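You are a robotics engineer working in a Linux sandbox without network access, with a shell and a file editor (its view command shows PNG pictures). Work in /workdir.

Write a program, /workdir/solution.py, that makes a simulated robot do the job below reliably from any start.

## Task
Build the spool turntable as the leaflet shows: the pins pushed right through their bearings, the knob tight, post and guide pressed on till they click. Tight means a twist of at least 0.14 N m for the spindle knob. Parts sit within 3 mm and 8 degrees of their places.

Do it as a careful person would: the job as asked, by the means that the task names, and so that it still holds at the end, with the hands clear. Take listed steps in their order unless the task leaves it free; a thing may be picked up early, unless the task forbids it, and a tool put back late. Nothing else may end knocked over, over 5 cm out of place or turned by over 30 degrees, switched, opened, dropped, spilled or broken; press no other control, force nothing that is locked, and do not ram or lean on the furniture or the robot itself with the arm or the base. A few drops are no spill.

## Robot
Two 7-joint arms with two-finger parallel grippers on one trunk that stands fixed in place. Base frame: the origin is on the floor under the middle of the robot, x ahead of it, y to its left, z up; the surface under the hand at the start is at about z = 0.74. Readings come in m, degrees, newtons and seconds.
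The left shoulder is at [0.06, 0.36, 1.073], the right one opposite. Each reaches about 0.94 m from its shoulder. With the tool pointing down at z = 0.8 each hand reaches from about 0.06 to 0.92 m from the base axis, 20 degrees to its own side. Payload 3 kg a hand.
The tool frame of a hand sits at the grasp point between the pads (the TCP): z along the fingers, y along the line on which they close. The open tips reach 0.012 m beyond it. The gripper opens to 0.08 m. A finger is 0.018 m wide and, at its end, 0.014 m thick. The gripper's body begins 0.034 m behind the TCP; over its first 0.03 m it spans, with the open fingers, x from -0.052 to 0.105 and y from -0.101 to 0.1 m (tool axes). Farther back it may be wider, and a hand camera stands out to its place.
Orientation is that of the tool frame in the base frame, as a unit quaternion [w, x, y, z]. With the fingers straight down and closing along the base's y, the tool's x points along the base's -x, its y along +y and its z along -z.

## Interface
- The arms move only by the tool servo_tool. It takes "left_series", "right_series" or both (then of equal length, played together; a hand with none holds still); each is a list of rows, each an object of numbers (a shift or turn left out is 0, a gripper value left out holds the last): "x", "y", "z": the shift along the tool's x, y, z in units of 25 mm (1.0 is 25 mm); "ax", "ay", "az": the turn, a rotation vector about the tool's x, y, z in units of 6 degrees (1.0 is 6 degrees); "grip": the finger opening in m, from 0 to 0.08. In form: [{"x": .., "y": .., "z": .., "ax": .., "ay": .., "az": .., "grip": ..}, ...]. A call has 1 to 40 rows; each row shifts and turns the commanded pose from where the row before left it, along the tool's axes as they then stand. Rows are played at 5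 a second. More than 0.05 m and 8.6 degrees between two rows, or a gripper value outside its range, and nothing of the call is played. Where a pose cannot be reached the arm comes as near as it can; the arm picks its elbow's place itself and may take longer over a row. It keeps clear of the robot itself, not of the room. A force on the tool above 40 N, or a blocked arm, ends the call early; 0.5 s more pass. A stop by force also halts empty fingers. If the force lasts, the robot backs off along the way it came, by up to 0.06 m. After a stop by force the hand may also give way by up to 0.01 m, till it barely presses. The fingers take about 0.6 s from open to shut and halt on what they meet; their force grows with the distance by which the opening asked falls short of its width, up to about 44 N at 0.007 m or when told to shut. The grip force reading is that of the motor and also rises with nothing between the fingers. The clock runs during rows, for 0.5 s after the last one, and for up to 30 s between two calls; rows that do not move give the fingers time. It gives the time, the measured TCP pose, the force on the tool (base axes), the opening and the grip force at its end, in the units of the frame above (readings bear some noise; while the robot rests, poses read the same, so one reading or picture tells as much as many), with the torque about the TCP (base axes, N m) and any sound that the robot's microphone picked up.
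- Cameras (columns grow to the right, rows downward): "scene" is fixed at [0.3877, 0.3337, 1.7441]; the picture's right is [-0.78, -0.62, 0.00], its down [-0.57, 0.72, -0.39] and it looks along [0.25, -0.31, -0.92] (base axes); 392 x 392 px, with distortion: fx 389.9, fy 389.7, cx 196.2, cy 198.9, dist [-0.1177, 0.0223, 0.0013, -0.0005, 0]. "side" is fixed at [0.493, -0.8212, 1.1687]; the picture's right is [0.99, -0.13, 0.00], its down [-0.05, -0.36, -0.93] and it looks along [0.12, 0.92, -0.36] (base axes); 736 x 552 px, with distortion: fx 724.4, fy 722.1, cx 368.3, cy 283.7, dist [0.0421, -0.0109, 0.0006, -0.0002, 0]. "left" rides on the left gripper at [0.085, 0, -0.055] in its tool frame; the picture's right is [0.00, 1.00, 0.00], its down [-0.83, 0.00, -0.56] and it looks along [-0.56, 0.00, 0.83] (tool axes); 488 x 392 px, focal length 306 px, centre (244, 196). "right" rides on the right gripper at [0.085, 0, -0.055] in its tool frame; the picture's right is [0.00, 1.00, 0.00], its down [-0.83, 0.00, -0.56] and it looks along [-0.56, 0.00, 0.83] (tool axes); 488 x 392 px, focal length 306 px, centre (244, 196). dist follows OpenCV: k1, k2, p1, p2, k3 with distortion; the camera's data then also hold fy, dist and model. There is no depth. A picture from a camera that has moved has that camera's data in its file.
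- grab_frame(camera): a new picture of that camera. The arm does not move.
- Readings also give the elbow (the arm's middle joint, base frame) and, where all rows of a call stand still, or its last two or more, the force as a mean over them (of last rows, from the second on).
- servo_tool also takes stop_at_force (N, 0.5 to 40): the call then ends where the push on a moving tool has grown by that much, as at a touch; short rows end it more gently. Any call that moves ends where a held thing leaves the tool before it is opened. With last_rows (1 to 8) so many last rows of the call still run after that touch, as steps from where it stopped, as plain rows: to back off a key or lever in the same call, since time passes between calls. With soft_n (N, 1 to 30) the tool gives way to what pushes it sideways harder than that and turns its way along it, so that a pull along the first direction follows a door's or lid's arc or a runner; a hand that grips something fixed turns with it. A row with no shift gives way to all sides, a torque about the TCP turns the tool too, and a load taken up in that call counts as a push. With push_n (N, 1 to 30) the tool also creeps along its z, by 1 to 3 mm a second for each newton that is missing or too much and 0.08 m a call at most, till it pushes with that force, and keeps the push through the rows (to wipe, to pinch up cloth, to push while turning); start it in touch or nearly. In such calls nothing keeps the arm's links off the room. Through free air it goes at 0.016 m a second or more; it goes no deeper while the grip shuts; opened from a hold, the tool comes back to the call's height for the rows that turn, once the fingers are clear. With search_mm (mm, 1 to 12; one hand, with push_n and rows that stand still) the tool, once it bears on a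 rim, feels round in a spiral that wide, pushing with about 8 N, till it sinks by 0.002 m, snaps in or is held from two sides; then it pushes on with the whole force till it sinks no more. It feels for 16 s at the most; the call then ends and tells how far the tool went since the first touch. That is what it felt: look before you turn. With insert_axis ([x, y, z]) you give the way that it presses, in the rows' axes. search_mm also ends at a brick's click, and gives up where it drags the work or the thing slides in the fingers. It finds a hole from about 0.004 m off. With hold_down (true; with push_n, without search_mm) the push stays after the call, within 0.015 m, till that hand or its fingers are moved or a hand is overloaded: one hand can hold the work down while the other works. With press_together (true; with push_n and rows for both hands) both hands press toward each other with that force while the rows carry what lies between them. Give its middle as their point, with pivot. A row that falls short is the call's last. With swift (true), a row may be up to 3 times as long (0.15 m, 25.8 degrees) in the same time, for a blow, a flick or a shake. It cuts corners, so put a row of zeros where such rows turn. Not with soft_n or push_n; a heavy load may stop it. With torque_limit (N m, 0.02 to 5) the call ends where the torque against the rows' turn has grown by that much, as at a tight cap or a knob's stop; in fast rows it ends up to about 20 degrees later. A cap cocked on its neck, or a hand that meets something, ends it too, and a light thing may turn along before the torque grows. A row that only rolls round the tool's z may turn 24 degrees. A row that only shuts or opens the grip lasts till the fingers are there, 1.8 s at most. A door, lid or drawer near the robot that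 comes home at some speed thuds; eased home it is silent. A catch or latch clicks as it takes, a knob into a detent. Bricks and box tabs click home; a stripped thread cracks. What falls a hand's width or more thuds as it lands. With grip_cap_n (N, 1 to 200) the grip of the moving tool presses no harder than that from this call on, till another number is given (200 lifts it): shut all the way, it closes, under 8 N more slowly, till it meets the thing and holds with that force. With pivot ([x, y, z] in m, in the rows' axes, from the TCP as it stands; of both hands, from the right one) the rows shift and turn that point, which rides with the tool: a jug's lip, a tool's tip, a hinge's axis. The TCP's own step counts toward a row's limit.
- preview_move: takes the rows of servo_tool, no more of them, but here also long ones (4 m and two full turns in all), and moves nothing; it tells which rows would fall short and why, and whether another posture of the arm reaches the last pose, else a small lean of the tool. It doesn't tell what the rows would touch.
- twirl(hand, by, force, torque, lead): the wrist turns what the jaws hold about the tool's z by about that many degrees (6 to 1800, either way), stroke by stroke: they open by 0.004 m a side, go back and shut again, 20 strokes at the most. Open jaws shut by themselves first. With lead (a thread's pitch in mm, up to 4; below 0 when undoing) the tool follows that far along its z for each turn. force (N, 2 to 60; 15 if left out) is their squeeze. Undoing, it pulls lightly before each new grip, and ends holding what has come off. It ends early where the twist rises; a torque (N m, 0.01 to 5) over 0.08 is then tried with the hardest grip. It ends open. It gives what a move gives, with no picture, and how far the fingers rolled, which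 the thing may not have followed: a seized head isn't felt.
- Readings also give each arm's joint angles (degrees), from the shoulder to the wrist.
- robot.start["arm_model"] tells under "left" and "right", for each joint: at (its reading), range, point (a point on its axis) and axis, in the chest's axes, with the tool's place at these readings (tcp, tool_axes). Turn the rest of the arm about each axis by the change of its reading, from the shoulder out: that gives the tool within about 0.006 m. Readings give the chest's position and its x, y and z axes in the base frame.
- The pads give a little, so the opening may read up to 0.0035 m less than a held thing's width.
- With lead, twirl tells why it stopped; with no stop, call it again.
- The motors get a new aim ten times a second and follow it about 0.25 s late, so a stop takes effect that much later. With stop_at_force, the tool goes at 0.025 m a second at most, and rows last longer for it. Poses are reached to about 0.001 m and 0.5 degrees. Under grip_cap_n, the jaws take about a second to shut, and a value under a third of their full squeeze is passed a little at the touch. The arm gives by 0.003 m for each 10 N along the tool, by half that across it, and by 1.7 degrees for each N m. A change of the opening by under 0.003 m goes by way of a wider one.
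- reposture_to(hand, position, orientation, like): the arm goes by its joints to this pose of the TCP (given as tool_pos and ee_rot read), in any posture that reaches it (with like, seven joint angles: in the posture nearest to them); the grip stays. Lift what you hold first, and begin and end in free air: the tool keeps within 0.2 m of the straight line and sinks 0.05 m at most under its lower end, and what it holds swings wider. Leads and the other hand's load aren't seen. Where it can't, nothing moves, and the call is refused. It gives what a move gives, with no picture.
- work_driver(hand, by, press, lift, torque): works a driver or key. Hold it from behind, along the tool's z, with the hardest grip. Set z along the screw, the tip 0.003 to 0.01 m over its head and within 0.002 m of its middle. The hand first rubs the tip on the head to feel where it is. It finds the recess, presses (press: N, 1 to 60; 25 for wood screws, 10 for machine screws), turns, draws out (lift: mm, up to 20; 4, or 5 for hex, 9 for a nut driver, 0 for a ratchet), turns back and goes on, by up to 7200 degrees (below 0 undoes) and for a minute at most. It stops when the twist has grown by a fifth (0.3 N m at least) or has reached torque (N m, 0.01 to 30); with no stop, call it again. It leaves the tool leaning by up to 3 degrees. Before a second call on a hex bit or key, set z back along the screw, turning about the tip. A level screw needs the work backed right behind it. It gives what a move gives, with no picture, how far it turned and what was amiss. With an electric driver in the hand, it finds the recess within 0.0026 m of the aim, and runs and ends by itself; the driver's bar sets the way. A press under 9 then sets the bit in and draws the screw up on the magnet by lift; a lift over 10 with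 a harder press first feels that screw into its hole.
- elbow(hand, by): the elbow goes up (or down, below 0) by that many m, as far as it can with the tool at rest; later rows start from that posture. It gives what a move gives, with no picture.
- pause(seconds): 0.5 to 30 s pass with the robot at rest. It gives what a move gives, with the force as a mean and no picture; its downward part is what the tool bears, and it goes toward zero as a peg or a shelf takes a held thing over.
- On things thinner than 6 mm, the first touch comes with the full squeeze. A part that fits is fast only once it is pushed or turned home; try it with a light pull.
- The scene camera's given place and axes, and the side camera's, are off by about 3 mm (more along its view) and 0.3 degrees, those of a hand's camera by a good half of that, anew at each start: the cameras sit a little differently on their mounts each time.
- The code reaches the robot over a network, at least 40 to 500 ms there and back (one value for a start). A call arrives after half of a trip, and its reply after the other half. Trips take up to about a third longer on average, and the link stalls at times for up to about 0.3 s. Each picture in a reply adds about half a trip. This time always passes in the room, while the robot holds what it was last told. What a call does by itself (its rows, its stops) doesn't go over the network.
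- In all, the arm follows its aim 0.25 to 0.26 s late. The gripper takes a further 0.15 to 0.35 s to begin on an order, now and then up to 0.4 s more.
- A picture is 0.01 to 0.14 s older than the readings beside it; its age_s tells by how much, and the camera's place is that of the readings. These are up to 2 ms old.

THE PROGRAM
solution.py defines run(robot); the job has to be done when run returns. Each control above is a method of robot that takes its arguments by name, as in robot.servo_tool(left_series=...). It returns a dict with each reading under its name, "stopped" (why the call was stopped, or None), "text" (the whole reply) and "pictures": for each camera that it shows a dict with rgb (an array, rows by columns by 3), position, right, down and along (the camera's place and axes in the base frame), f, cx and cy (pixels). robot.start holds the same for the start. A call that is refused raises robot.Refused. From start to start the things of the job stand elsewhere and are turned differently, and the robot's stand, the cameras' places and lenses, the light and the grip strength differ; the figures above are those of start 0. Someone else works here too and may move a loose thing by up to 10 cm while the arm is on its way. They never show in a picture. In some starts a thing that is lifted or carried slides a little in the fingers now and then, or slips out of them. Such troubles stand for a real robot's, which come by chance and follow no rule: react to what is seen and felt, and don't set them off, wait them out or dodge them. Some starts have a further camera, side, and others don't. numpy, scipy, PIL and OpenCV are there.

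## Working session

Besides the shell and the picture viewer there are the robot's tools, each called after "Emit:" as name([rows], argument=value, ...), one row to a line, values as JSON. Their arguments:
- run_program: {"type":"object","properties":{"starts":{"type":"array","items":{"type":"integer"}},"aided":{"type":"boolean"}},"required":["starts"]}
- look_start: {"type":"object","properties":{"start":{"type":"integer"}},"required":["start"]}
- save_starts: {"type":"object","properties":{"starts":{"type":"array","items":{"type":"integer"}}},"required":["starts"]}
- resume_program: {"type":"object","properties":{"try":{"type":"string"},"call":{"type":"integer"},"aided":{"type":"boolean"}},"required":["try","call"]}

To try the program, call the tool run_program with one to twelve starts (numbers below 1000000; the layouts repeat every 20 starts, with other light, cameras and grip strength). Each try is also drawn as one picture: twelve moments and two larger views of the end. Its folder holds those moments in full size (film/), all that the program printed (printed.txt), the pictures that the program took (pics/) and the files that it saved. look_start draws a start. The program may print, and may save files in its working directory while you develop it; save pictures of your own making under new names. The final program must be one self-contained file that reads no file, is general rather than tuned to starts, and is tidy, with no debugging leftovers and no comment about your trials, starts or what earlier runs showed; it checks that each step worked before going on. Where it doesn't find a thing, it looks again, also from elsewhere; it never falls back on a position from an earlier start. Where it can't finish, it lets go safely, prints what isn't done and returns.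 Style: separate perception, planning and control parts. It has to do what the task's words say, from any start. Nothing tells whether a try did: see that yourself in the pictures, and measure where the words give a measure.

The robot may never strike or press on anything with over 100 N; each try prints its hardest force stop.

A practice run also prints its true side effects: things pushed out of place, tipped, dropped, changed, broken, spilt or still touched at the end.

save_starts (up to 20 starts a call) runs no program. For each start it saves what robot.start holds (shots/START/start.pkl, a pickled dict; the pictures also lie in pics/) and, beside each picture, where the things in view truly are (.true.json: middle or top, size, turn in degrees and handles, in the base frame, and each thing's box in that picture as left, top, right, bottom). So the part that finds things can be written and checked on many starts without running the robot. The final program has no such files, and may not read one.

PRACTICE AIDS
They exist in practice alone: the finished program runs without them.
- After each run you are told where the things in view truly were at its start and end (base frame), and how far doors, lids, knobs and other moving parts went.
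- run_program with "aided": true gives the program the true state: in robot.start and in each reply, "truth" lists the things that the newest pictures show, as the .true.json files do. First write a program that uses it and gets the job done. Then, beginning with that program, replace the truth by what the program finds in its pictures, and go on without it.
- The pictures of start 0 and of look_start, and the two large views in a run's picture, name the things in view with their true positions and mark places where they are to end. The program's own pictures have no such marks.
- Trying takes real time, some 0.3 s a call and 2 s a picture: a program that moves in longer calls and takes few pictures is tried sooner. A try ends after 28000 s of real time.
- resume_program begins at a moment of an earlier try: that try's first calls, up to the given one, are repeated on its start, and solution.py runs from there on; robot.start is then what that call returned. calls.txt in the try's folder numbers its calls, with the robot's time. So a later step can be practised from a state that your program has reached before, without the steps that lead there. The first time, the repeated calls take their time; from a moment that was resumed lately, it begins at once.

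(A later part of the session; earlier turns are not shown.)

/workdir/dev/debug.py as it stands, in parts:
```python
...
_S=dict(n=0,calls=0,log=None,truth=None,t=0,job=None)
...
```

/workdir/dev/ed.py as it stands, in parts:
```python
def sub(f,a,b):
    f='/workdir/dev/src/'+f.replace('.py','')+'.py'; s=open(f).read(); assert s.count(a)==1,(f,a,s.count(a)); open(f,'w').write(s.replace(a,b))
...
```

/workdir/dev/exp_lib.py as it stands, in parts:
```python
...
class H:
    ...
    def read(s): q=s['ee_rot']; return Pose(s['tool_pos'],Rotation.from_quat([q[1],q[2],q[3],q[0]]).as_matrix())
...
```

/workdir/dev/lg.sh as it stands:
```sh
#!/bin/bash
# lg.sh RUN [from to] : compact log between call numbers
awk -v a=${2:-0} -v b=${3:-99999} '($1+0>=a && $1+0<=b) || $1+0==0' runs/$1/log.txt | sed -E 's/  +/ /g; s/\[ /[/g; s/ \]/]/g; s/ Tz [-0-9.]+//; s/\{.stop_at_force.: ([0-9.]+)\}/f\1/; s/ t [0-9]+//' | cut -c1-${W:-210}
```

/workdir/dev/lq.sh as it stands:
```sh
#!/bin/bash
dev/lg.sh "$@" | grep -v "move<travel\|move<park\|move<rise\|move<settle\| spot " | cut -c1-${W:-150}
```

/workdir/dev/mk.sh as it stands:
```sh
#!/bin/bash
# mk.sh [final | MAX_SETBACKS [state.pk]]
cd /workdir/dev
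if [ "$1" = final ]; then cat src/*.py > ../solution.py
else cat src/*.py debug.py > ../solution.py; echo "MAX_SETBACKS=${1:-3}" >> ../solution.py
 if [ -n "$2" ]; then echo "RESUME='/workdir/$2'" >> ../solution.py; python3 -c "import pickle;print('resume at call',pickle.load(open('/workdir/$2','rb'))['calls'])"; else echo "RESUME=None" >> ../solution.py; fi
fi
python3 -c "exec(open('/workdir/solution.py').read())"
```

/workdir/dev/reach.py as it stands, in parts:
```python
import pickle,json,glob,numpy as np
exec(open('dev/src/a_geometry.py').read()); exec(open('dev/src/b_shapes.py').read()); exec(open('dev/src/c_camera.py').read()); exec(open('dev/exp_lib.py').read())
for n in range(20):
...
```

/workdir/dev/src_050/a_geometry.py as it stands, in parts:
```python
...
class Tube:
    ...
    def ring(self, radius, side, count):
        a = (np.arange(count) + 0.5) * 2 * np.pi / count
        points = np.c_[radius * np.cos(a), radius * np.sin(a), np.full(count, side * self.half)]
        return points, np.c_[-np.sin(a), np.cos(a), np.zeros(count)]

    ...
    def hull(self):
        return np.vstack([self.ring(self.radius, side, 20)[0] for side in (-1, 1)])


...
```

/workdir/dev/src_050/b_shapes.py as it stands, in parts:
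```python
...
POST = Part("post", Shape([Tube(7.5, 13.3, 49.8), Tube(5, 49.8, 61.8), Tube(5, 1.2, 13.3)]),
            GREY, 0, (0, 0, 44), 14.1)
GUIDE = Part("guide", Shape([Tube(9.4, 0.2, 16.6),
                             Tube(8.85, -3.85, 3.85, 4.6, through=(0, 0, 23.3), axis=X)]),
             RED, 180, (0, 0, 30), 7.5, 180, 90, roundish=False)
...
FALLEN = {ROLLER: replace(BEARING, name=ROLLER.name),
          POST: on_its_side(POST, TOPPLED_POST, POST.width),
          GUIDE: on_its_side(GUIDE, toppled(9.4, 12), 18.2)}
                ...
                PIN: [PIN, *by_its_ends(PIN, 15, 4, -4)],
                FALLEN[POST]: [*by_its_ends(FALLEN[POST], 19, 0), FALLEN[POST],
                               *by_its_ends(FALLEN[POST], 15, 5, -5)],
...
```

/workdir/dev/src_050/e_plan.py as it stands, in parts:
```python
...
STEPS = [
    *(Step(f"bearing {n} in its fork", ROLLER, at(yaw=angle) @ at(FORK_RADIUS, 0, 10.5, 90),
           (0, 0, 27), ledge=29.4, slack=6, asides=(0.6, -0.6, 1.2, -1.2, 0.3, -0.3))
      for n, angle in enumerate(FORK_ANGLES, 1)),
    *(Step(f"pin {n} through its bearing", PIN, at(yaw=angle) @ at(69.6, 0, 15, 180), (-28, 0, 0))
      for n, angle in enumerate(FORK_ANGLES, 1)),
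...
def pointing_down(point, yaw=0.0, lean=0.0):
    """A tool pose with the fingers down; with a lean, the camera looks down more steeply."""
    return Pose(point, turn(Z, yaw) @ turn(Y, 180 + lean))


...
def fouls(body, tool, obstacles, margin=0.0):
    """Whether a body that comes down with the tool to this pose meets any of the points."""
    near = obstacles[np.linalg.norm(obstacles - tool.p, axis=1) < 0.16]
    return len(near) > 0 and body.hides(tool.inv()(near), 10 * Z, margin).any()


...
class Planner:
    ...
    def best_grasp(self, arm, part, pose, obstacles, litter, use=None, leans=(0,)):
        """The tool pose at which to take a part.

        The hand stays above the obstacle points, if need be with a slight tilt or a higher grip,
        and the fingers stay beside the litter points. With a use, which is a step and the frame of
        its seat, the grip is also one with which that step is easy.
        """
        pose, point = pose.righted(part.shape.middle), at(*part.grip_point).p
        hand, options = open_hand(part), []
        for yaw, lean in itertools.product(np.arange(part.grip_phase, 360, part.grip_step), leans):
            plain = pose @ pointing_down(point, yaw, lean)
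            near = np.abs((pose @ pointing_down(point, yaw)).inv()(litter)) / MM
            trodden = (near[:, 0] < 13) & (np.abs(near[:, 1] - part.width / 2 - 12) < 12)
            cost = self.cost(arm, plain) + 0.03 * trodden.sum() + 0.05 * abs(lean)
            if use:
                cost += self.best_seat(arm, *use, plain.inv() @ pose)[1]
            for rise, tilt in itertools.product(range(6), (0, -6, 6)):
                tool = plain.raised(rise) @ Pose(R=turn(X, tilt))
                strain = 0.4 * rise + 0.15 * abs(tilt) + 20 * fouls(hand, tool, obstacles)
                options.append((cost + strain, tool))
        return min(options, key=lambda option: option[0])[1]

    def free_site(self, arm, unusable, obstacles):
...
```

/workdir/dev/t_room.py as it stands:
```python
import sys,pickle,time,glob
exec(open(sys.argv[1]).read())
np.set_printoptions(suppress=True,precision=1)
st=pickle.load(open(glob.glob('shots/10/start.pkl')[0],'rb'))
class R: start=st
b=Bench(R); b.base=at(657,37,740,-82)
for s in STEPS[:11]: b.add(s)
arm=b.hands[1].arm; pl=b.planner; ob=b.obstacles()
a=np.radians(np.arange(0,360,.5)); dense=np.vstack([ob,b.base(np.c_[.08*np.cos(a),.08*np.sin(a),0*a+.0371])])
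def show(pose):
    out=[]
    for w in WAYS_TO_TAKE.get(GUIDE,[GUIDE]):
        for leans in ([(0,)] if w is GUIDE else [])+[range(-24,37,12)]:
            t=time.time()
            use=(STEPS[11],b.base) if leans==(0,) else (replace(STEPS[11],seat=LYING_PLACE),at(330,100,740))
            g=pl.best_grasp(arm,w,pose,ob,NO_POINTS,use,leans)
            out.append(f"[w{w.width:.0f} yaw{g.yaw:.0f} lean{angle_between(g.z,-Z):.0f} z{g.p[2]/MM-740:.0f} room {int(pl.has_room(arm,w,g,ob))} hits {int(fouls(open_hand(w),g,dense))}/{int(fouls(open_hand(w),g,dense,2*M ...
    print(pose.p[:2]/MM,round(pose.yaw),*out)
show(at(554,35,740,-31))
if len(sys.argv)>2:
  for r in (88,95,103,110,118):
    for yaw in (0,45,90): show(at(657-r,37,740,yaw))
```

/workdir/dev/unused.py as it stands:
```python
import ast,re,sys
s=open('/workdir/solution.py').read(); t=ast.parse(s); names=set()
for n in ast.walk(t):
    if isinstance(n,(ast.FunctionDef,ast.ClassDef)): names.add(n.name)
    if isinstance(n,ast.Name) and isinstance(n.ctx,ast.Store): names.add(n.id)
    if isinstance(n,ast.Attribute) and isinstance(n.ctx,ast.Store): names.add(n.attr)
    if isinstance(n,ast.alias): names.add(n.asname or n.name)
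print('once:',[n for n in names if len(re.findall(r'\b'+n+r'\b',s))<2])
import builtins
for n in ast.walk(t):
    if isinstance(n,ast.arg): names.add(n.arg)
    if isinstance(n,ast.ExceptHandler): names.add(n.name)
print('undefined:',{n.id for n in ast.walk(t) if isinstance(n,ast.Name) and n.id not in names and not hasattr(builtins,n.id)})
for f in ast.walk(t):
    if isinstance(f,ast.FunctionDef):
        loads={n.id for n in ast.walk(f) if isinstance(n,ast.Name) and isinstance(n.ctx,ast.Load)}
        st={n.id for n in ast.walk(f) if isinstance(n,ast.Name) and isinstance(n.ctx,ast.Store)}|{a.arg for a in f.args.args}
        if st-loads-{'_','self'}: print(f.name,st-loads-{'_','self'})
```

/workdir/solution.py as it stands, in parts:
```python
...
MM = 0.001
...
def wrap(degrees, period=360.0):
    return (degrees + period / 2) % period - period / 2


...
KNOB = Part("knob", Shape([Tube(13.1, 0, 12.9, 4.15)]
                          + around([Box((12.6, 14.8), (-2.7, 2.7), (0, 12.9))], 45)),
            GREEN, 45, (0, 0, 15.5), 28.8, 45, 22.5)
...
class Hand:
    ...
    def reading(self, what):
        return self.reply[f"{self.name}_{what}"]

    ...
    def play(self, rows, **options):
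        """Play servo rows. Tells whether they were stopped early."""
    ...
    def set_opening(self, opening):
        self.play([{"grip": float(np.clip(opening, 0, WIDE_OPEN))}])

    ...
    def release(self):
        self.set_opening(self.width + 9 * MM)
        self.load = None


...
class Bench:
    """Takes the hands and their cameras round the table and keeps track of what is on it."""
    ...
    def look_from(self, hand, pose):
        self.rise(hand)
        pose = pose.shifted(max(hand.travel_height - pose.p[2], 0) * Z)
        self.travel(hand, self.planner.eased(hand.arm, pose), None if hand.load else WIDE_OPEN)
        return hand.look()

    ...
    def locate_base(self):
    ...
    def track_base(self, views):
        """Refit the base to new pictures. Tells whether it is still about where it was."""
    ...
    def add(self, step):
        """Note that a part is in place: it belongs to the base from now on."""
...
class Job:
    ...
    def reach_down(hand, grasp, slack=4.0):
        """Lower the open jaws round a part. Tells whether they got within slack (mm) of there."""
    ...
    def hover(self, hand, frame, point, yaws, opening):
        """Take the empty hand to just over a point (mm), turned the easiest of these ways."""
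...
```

```bash
cd /workdir && cat > /tmp/e.py <<'EOF'
exec(open('dev/ed.py').read())
sub('a_geometry.py','''        return np.vstack([self.ring(self.radius, side, 20)[0] for side in (-1, 1)])
''','''        count = 20 * int(np.ceil(self.radius / 0.02))
        return np.vstack([self.ring(self.radius, side, count)[0] for side in (-1, 1)])
''')
sub('b_shapes.py','''                FALLEN[POST]: [*by_its_ends''','''                GUIDE: [GUIDE, replace(GUIDE, grip_point=(0, 0, 18), width=18.4, grip_step=15)],
                FALLEN[POST]: [*by_its_ends''')
sub('e_plan.py','''        for yaw, lean in itertools.product(np.arange(part.grip_phase, 360, part.grip_step), leans):
''','''        yaws = part.grip_phase + np.arange(0, 360, part.grip_step)
        for yaw, lean in itertools.product(yaws, leans):
''')
EOF
python3 /tmp/e.py; dev/mk.sh final; python3 dev/t_room.py solution.py all
```

```text
[554.  35.] -31 [w8 yaw-121 lean0 z30 room 0 hits 1/1 0.1s] [w8 yaw-121 lean0 z30 room 0 hits 1/1 0.6s] [w18 yaw-16 lean0 z18 room 1 hits 0/0 6.1s]
[569.  37.] 0 [w8 yaw-90 lean6 z30 room 1 hits 0/1 0.1s] [w8 yaw-90 lean6 z30 room 1 hits 0/1 0.6s] [w18 yaw0 lean0 z18 room 1 hits 0/1 6.8s]
[569.  37.] 45 [w8 yaw-45 lean0 z30 room 0 hits 1/1 0.1s] [w8 yaw-45 lean0 z30 room 0 hits 1/1 0.6s] [w18 yaw0 lean0 z18 room 1 hits 0/1 6.5s]
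[569.  37.] 90 [w8 yaw-0 lean0 z30 room 0 hits 1/1 0.1s] [w8 yaw-0 lean12 z30 room 1 hits 0/1 0.5s] [w18 yaw-60 lean0 z18 room 1 hits 1/1 6.2s]
[562.  37.] 0 [w8 yaw-90 lean0 z30 room 0 hits 1/1 0.1s] [w8 yaw-90 lean0 z30 room 0 hits 1/1 0.5s] [w18 yaw-15 lean0 z18 room 1 hits 0/1 5.9s]
[562.  37.] 45 [w8 yaw-45 lean0 z30 room 0 hits 1/1 0.1s] [w8 yaw-45 lean0 z30 room 0 hits 1/1 0.5s] [w18 yaw0 lean0 z18 room 1 hits 0/0 6.0s]
[562.  37.] 90 [w8 yaw-0 lean0 z30 room 1 hits 0/0 0.1s] [w8 yaw-0 lean0 z30 room 1 hits 0/0 0.5s] [w18 yaw15 lean0 z18 room 1 hits 0/1 6.0s]
[554.  37.] 0 [w8 yaw-90 lean0 z30 room 0 hits 1/1 0.1s] [w8 yaw-90 lean0 z30 room 0 hits 1/1 0.5s] [w18 yaw-30 lean0 z18 room 1 hits 1/1 5.7s]
[554.  37.] 45 [w8 yaw-45 lean0 z32 room 1 hits 0/1 0.1s] [w8 yaw-45 lean12 z30 room 1 hits 0/1 0.5s] [w18 yaw0 lean0 z18 room 1 hits 0/0 5.6s]
[554.  37.] 90 [w8 yaw-0 lean0 z30 room 1 hits 0/0 0.1s] [w8 yaw-0 lean0 z30 room 1 hits 0/0 0.4s] [w18 yaw15 lean0 z18 room 1 hits 0/0 5.3s]
[547.  37.] 0 [w8 yaw-90 lean6 z30 room 1 hits 0/0 0.1s] [w8 yaw-90 lean6 z30 room 1 hits 0/0 0.4s] [w18 yaw-30 lean0 z18 room 1 hits 0/0 5.0s]
[547.  37.] 45 [w8 yaw-45 lean0 z30 room 1 hits 0/0 0.1s] [w8 yaw-45 lean0 z30 room 1 hits 0/0 0.4s] [w18 yaw0 lean0 z18 room 1 hits 0/0 5.0s]
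[547.  37.] 90 [w8 yaw-0 lean0 z30 room 1 hits 0/0 0.1s] [w8 yaw-0 lean0 z30 room 1 hits 0/0 0.4s] [w18 yaw15 lean0 z18 room 1 hits 0/0 4.9s]
[539.  37.] 0 [w8 yaw-90 lean0 z30 room 1 hits 0/1 0.1s] [w8 yaw-90 lean0 z30 room 1 hits 0/1 0.4s] [w18 yaw-30 lean0 z18 room 1 hits 0/0 4.7s]
[539.  37.] 45 [w8 yaw-45 lean0 z30 room 1 hits 0/0 0.1s] [w8 yaw-45 lean0 z30 room 1 hits 0/0 0.4s] [w18 yaw0 lean0 z18 room 1 hits 0/0 5.0s]
[539.  37.] 90 [w8 yaw-0 lean0 z30 room 1 hits 0/0 0.1s] [w8 yaw-0 lean0 z30 room 1 hits 0/0 0.4s] [w18 yaw15 lean0 z18 room 1 hits 0/0 5.0s]
```

```bash
cd /workdir && cat > /tmp/e.py <<'EOF'
exec(open('dev/ed.py').read())
sub('e_plan.py','''                strain = 0.4 * rise + 0.15 * abs(tilt) + 20 * fouls(hand, tool, obstacles)
''','''                strain = 0.4 * rise + 0.15 * abs(tilt)
                if fouls(hand, tool, obstacles, 4 * MM):
                    strain += 0.3 + 20 * fouls(hand, tool, obstacles)
''')
EOF
python3 /tmp/e.py; dev/mk.sh final; python3 dev/t_room.py solution.py all
cat > dev/x_res2.py <<'EOF'

import collections
_gb=Bench.get_bearings
def _gb2(b):
    for st in STEPS[:NDONE]: b.add(st)
    ts=b.take_stock
    def t(p): ts(p); b.leads=collections.defaultdict(list,b.leads)
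    b.take_stock=t; _gb(b)
Bench.get_bearings=_gb2
_run=run
def run(robot):
    _run(robot)
    j=_S['job']; b=j.bench; h=b.hands[0]; b.locate_base(); seat=b.base@STEPS[9].seat
    v=b.look_from(h,pointing_down(b.base.p)); b.track_base([v]); seat=b.base@STEPS[9].seat
    # knob breakaway: hand across the post's arm
    pose=j.hover(h,seat,KNOB.grip_point,(90,270),KNOB.width+12) if 0 else j.hover(h,seat,KNOB.grip_point,(45,-45,0),KNOB.width+12)
    print('down',j.reach_down(h,pose)); h.set_opening(0); print('w',h.width)
    h.play([{}]*6,push_n=20,hold_down=True); y0=h.pose.yaw; out=[]
    for k in range(14):
        h.play([{"az":-0.1},{},{},{}],push_n=20,hold_down=True); out.append((round(wrap(h.pose.yaw-y0),1),h.reading('torque')[2]))
    print('undo (deg, Nm)',out); y=b.base.yaw; h.aim=h.pose; h.release(); b.locate_base(); print('base turned',round(wrap(b.base.yaw-y),1))
EOF
dev/mk.sh 6; echo "NDONE=11" >> solution.py; cat dev/x_res2.py >> solution.py; python3 -c "exec(open('solution.py').read())"
```

```text
[554.  35.] -31 [w8 yaw-121 lean0 z30 room 0 hits 1/1 0.2s] [w8 yaw-121 lean0 z30 room 0 hits 1/1 0.9s] [w18 yaw-16 lean0 z18 room 1 hits 0/0 9.6s]
[569.  37.] 0 [w8 yaw-90 lean6 z30 room 1 hits 0/1 0.2s] [w8 yaw-90 lean6 z30 room 1 hits 0/1 1.0s] [w18 yaw0 lean0 z18 room 1 hits 0/1 11.7s]
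[569.  37.] 45 [w8 yaw-45 lean0 z30 room 0 hits 1/1 0.2s] [w8 yaw-45 lean0 z30 room 0 hits 1/1 1.0s] [w18 yaw0 lean0 z18 room 1 hits 0/1 11.6s]
[569.  37.] 90 [w8 yaw-0 lean0 z30 room 0 hits 1/1 0.2s] [w8 yaw-0 lean12 z30 room 1 hits 0/1 1.0s] [w18 yaw-60 lean0 z18 room 1 hits 1/1 11.9s]
[562.  37.] 0 [w8 yaw-90 lean0 z30 room 0 hits 1/1 0.2s] [w8 yaw-90 lean0 z30 room 0 hits 1/1 1.0s] [w18 yaw0 lean0 z18 room 1 hits 0/0 11.7s]
[562.  37.] 45 [w8 yaw-45 lean0 z30 room 0 hits 1/1 0.2s] [w8 yaw-45 lean0 z30 room 0 hits 1/1 1.0s] [w18 yaw0 lean0 z18 room 1 hits 0/0 11.1s]
[562.  37.] 90 [w8 yaw-0 lean0 z30 room 1 hits 0/0 0.1s] [w8 yaw-0 lean0 z30 room 1 hits 0/0 0.7s] [w18 yaw-0 lean0 z18 room 1 hits 0/0 11.0s]
[554.  37.] 0 [w8 yaw-90 lean0 z30 room 0 hits 1/1 0.2s] [w8 yaw-90 lean0 z30 room 0 hits 1/1 0.9s] [w18 yaw-15 lean0 z18 room 1 hits 0/0 9.9s]
[554.  37.] 45 [w8 yaw-45 lean0 z32 room 1 hits 0/1 0.2s] [w8 yaw-45 lean12 z30 room 1 hits 0/1 0.9s] [w18 yaw0 lean0 z18 room 1 hits 0/0 10.0s]
[554.  37.] 90 [w8 yaw-0 lean0 z30 room 1 hits 0/0 0.1s] [w8 yaw-0 lean0 z30 room 1 hits 0/0 0.6s] [w18 yaw15 lean0 z18 room 1 hits 0/0 10.1s]
[547.  37.] 0 [w8 yaw-90 lean6 z30 room 1 hits 0/0 0.1s] [w8 yaw-90 lean6 z30 room 1 hits 0/0 0.9s] [w18 yaw-30 lean0 z18 room 1 hits 0/0 9.4s]
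[547.  37.] 45 [w8 yaw-45 lean0 z30 room 1 hits 0/0 0.1s] [w8 yaw-45 lean0 z30 room 1 hits 0/0 0.7s] [w18 yaw0 lean0 z18 room 1 hits 0/0 9.4s]
[547.  37.] 90 [w8 yaw-0 lean0 z30 room 1 hits 0/0 0.1s] [w8 yaw-0 lean0 z30 room 1 hits 0/0 0.6s] [w18 yaw15 lean0 z18 room 1 hits 0/0 9.7s]
[539.  37.] 0 [w8 yaw-90 lean0 z30 room 1 hits 0/1 0.1s] [w8 yaw-90 lean0 z30 room 1 hits 0/1 0.7s] [w18 yaw-30 lean0 z18 room 1 hits 0/0 8.5s]
[539.  37.] 45 [w8 yaw-45 lean0 z30 room 1 hits 0/0 0.1s] [w8 yaw-45 lean0 z30 room 1 hits 0/0 0.5s] [w18 yaw0 lean0 z18 room 1 hits 0/0 8.8s]
[539.  37.] 90 [w8 yaw-0 lean0 z30 room 1 hits 0/0 0.1s] [w8 yaw-0 lean0 z30 room 1 hits 0/0 0.6s] [w18 yaw15 lean0 z18 room 1 hits 0/0 8.9s]
```

Emit:
resume_program(try="052_start90", call=446)

```text
start 90: the program ran to its end; ended at 1232 s after 115 calls; force stops 0; side effects: none; picture: runs/053_start90/film.png
truly, at the start (base frame, m): turntable base middle [0.697, -0.007, 0.772], turned -91.0 degrees; ball bearing middle [0.699, 0.394, 0.757], turned 2.0 degrees; axle pin middle [0.609, 0.39, 0.753], turned -178.0 degrees; ball bearing middle [0.701, 0.339, 0.757], turned 2.0 degrees; axle pin middle [0.611, 0.335, 0.753], turned -178.0 degrees; ball bearing middle [0.704, 0.284, 0.757], turned 2.0 degrees; axle pin middle [0.614, 0.28, 0.753], turned -178.0 degrees; spool platter middle [0.626, -0.244, 0.756], turned -85.0 degrees; ball bearing middle [0.653, 0.223, 0.749], turned 44.0 degrees; spool collar middle [0.807, -0.368, 0.747], turned -5.0 degrees; spindle knob middle [0.52, -0.088, 0.746], turned -119.0 degrees; guide post middle [0.709, 0.199, 0.777], turned -88.0 degrees; filament guide middle [0.554, 0.035, 0.756], turned -31.0 degrees; platter tray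 middle [0.63, -0.289, 0.746], turned -85.0 degrees; bearing tray middle [0.645, 0.292, 0.748], turned -88.0 degrees; turntable leaflet middle [0.94, 0.001, 0.873], turned -98.0 degrees
truly, at the end (base frame, m): turntable base middle [0.663, 0.009, 0.772], turned -81.0 degrees; ball bearing middle [0.618, 0.006, 0.761], turned 129.0 degrees; axle pin middle [0.714, 0.017, 0.762], turned -111.0 degrees; ball bearing middle [0.651, 0.089, 0.761], turned 9.0 degrees; axle pin middle [0.65, 0.097, 0.762], turned -171.0 degrees; ball bearing middle [0.707, 0.019, 0.761], turned 69.0 degrees; axle pin middle [0.612, 0.001, 0.762], turned 129.0 degrees; spool platter middle [0.659, 0.038, 0.782], turned -75.0 degrees; ball bearing middle [0.658, 0.038, 0.79], turned -7.0 degrees; spool collar middle [0.658, 0.038, 0.784], turned 78.0 degrees; spindle knob middle [0.659, 0.038, 0.801], turned 94.0 degrees; guide post middle [0.677, -0.082, 0.78], turned -124.0 degrees; filament guide middle [0.677, -0.082, 0.815], turned 98.0 degrees; bearing tray middle [0.645, 0.29, 0.748], turned -88.0 degrees; turntable leaflet middle [0.94, 0.001, 0.873], turned -98.0 degrees; platter tray middle [0.63, -0.289, 0.746], turned -85.0 degrees
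The turntable is built.
down True
w 0.029
undo (deg, Nm) [(0.1, -0.2), (0.9, -0.23), (1.7, -0.23), (2.1, -0.23), (2.8, -0.26), (3.2, -0.25), (3.8, -0.19), (4.6, -0.18), (5.1, -0.19), (5.7, -0.22), (6.2, -0.27), (6.8, -0.23), (7.4, -0.21), (8.0, -0.23)]
base turned 0.2
```

```bash
cd /workdir && dev/lq.sh 053_start90 | sed -n 8,75p | cut -c1-140; dev/mk.sh final && python3 dev/unused.py; awk 'length>100' solution.py; grep -n "open(\|pickle\|imwrite\|truth" solution.py; cp solution.py dev/final_054.py; rm -rf dev/src_054; cp -r dev/src dev/src_054; md5sum solution.py
```

```text
30 refine guide [554.5 38.8 733.]|140 0.23 10
30 refine guide [555. 34.9 740.7]|-30 0.69 
38 grasp plan [555. 34.9 758.7]|-15 lean 0 cramp 0.0
40 take [554.7 35.1 740.6]|-30 d [-0.3 0.1 -0.] 0.0 0.83
41 > l probe<reach_down 5 f3.0 [555. 35.3 772.2]|-15 F [0.8 -0.6 0.2] w 30.5 0 
42 settle err [0.4 0.1 -0.1]
43 > l probe<reach_down 7 f3.0 [554.8 35.6 757.9]|-15 F [0.1 0.6 1.] w 30.5 0 
44 . l set_opening<grasp 1 [554.8 35.6 758.]|-15 F [0.4 0.7 -0.6] w 20.4 0 
45 . l set_opening<grasp 1 [554.8 35.7 758.]|-15 F [-0.4 -0.1 -1.3] w 18.5 32 
47 held guide [0. 0. 17.4] d [0.1 0. 0.] [0. -0. 0.] 0.65
49 > l probe<lower 8 f3.0 [619.5 479. 772.9]|15 F [0.4 0.9 0.] w 18.5 32 
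52 settle err [0.1 -0.3 -0.4]
53 > l probe<lower 20 f3.0 STOP [620.2 479.2 758.2]|15 F [0.8 0.6 1.1] w 18.5 32 
54 > l probe<lower 8 f3.0 STOP [620.2 479.3 758.2]|15 F [-0.8 0.8 0.] w 18.5 32 
55 . l set_opening<release 1 [619.9 479.3 758.1]|15 F [-1.3 0.2 -0.5] w 27.1 0 
60 refine guide [620.1 479.4 740.4]|-0 0.75 
60 refine guide [616.4 483.2 733.]|-44 0.17 
60 refine guide [620.1 479.4 740.4]|-0 0.74 
60 grasp plan [620.1 479.4 770.4]|-90 lean 0 cramp 0.0
62 take [620. 479.7 740.4]|-0 d [-0.1 0.3 -0.] -0.0 0.84
63 > l probe<reach_down 4 f3.0 [619.4 479.9 784.1]|-90 F [1.2 0.7 -0.6] w 19.9 0 
64 settle err [-0.6 0.2 0.1]
65 > l probe<reach_down 8 f3.0 [619.7 479.2 770.1]|-90 F [-0.5 -1.2 0.2] w 19.9 0 
66 . l set_opening<grasp 1 [619.7 479.3 770.1]|-90 F [0.4 0.3 -0.2] w 9.7 0 
67 . l set_opening<grasp 1 [619.7 479.3 770.1]|-90 F [0.4 0.3 -0.1] w 8.0 32 
70 held guide [0.3 0. 29.8] d [-0. 0. 0.] [0. -0. 0.] 0.93
70 follow [659.1 37.8 739.6]|-82 d [0.3 -0.1 0.] 0.0 0.7
72 > l probe<bring 5 f3.0 [677.1 -82.7 845.]|8 F [-1. 0.5 -0.7] w 8.0 31 
73 held guide [0.3 0. 29.8] d [-0. 0. 0.] [0. -0. 0.] 0.93
73 follow [658.4 37.5 740.2]|-82 d [-0.7 -0.3 0.] 0.1 0.71
75 settle err [-0.1 -0.2 -0.4]
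76 > l probe<feel_down 17 f3.0 STOP [676.1 -83.7 828.7]|8 F [0.2 -0.4 -0.3] w 8.0 32 ['heard: snap']
77 > l probe<feel_down 4 f3.0 STOP [676.1 -83.7 828.7]|8 F [-0.4 0.1 0.7] w 8.0 32 
78 > l probe<click_on 9 f12 STOP [676.3 -83.9 828.7]|8 F [-0.6 0.5 0.7] w 8.0 32 
79 > l probe<click_on 8 f12 STOP [676.4 -83.9 828.7]|8 F [-0.4 0.2 0.3] w 8.0 32 
80 . l set_opening<release 1 [676.3 -83.9 828.7]|8 F [0.5 -0.4 0.2] w 16.7 0 
83 follow [658.3 37.4 740.3]|-82 d [-0.2 -0.1 -0.] 0.2 0.75
84 END done 12 J [39. 56. 33. 156. 22. 80. 97.]
89 follow [657.6 38. 740.3]|-82 d [-0.7 -0. -0.] 0.1 0.68
91 > r probe<reach_down 3 f3.0 [658.1 37.6 824.]|-36 F [0.7 -0.9 -0.6] w 41.0 0 
94 settle err [-0. -0. 0.7]
95 > r probe<reach_down 8 f3.0 [658.3 38.5 809.3]|-37 F [-0.2 -0.1 -0.4] w 41.0 0 
96 . r set_opening<run 1 [658.2 38.3 809.4]|-37 F [0. -0.8 1.] w 29.0 31 
97 > r run<<module> 6 {'push_n': 20, 'hold_down': True} [658.3 38.4 809.3]|-37 F [-8.3 -7.2 20.3] w 29.0 32 
98 > r run<<module> 4 {'push_n': 20, 'hold_down': True} [658.3 38.4 809.3]|-37 F [-8.8 -5.7 19.6] w 29.0 32 
99 > r run<<module> 4 {'push_n': 20, 'hold_down': True} [658.4 38.5 809.1]|-36 F [-9.2 -5.7 20.4] w 29.0 32 
100 > r run<<module> 4 {'push_n': 20, 'hold_down': True} [658.5 38.4 808.9]|-35 F [-8.2 -5.8 20.1] w 29.1 32 
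101 > r run<<module> 4 {'push_n': 20, 'hold_down': True} [658.5 38.5 808.9]|-35 F [-6.6 -5.4 18.7] w 29.1 32 
102 > r run<<module> 4 {'push_n': 20, 'hold_down': True} [658.6 38.4 808.5]|-34 F [-5.9 -4. 18.6] w 29.1 32 
103 > r run<<module> 4 {'push_n': 20, 'hold_down': True} [658.6 38.4 808.2]|-34 F [-7. -4.1 18.6] w 28.8 32 
104 > r run<<module> 4 {'push_n': 20, 'hold_down': True} [658.6 38.6 808.]|-33 F [-6.3 -4.4 19.9] w 28.8 32 
105 > r run<<module> 4 {'push_n': 20, 'hold_down': True} [658.7 38.5 807.7]|-32 F [-4.9 -5.5 18.5] w 28.8 32 
106 > r run<<module> 4 {'push_n': 20, 'hold_down': True} [658.8 38.6 807.5]|-32 F [-7.8 -5.5 20.5] w 28.8 32 
107 > r run<<module> 4 {'push_n': 20, 'hold_down': True} [658.9 38.5 807.1]|-31 F [-6.9 -5. 20.7] w 28.8 32 
108 > r run<<module> 4 {'push_n': 20, 'hold_down': True} [659. 38.5 807.1]|-31 F [-7. -5. 19.3] w 28.8 32 
109 > r run<<module> 4 {'push_n': 20, 'hold_down': True} [659. 38.5 807.1]|-30 F [-6. -3.8 19.3] w 28.8 32 
110 > r run<<module> 4 {'push_n': 20, 'hold_down': True} [659.1 38.6 807.1]|-29 F [-7.8 -4.4 20.8] w 28.8 32 
111 > r run<<module> 4 {'push_n': 20, 'hold_down': True} [659.1 38.6 807.1]|-29 F [-7.3 -4.1 21.] w 28.8 32 
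112 . r set_opening<release 1 [659.5 39.3 802.7]|-28 F [0.2 -0.4 10.6] w 38.6 2 
once: ['__call__', '__matmul__']
undefined: set()
edges {'eye'}
edges {'eye'}
blocks {'direction', 'grow'}
8a284c44b7cdffacb39212589c01cf54  solution.py
```

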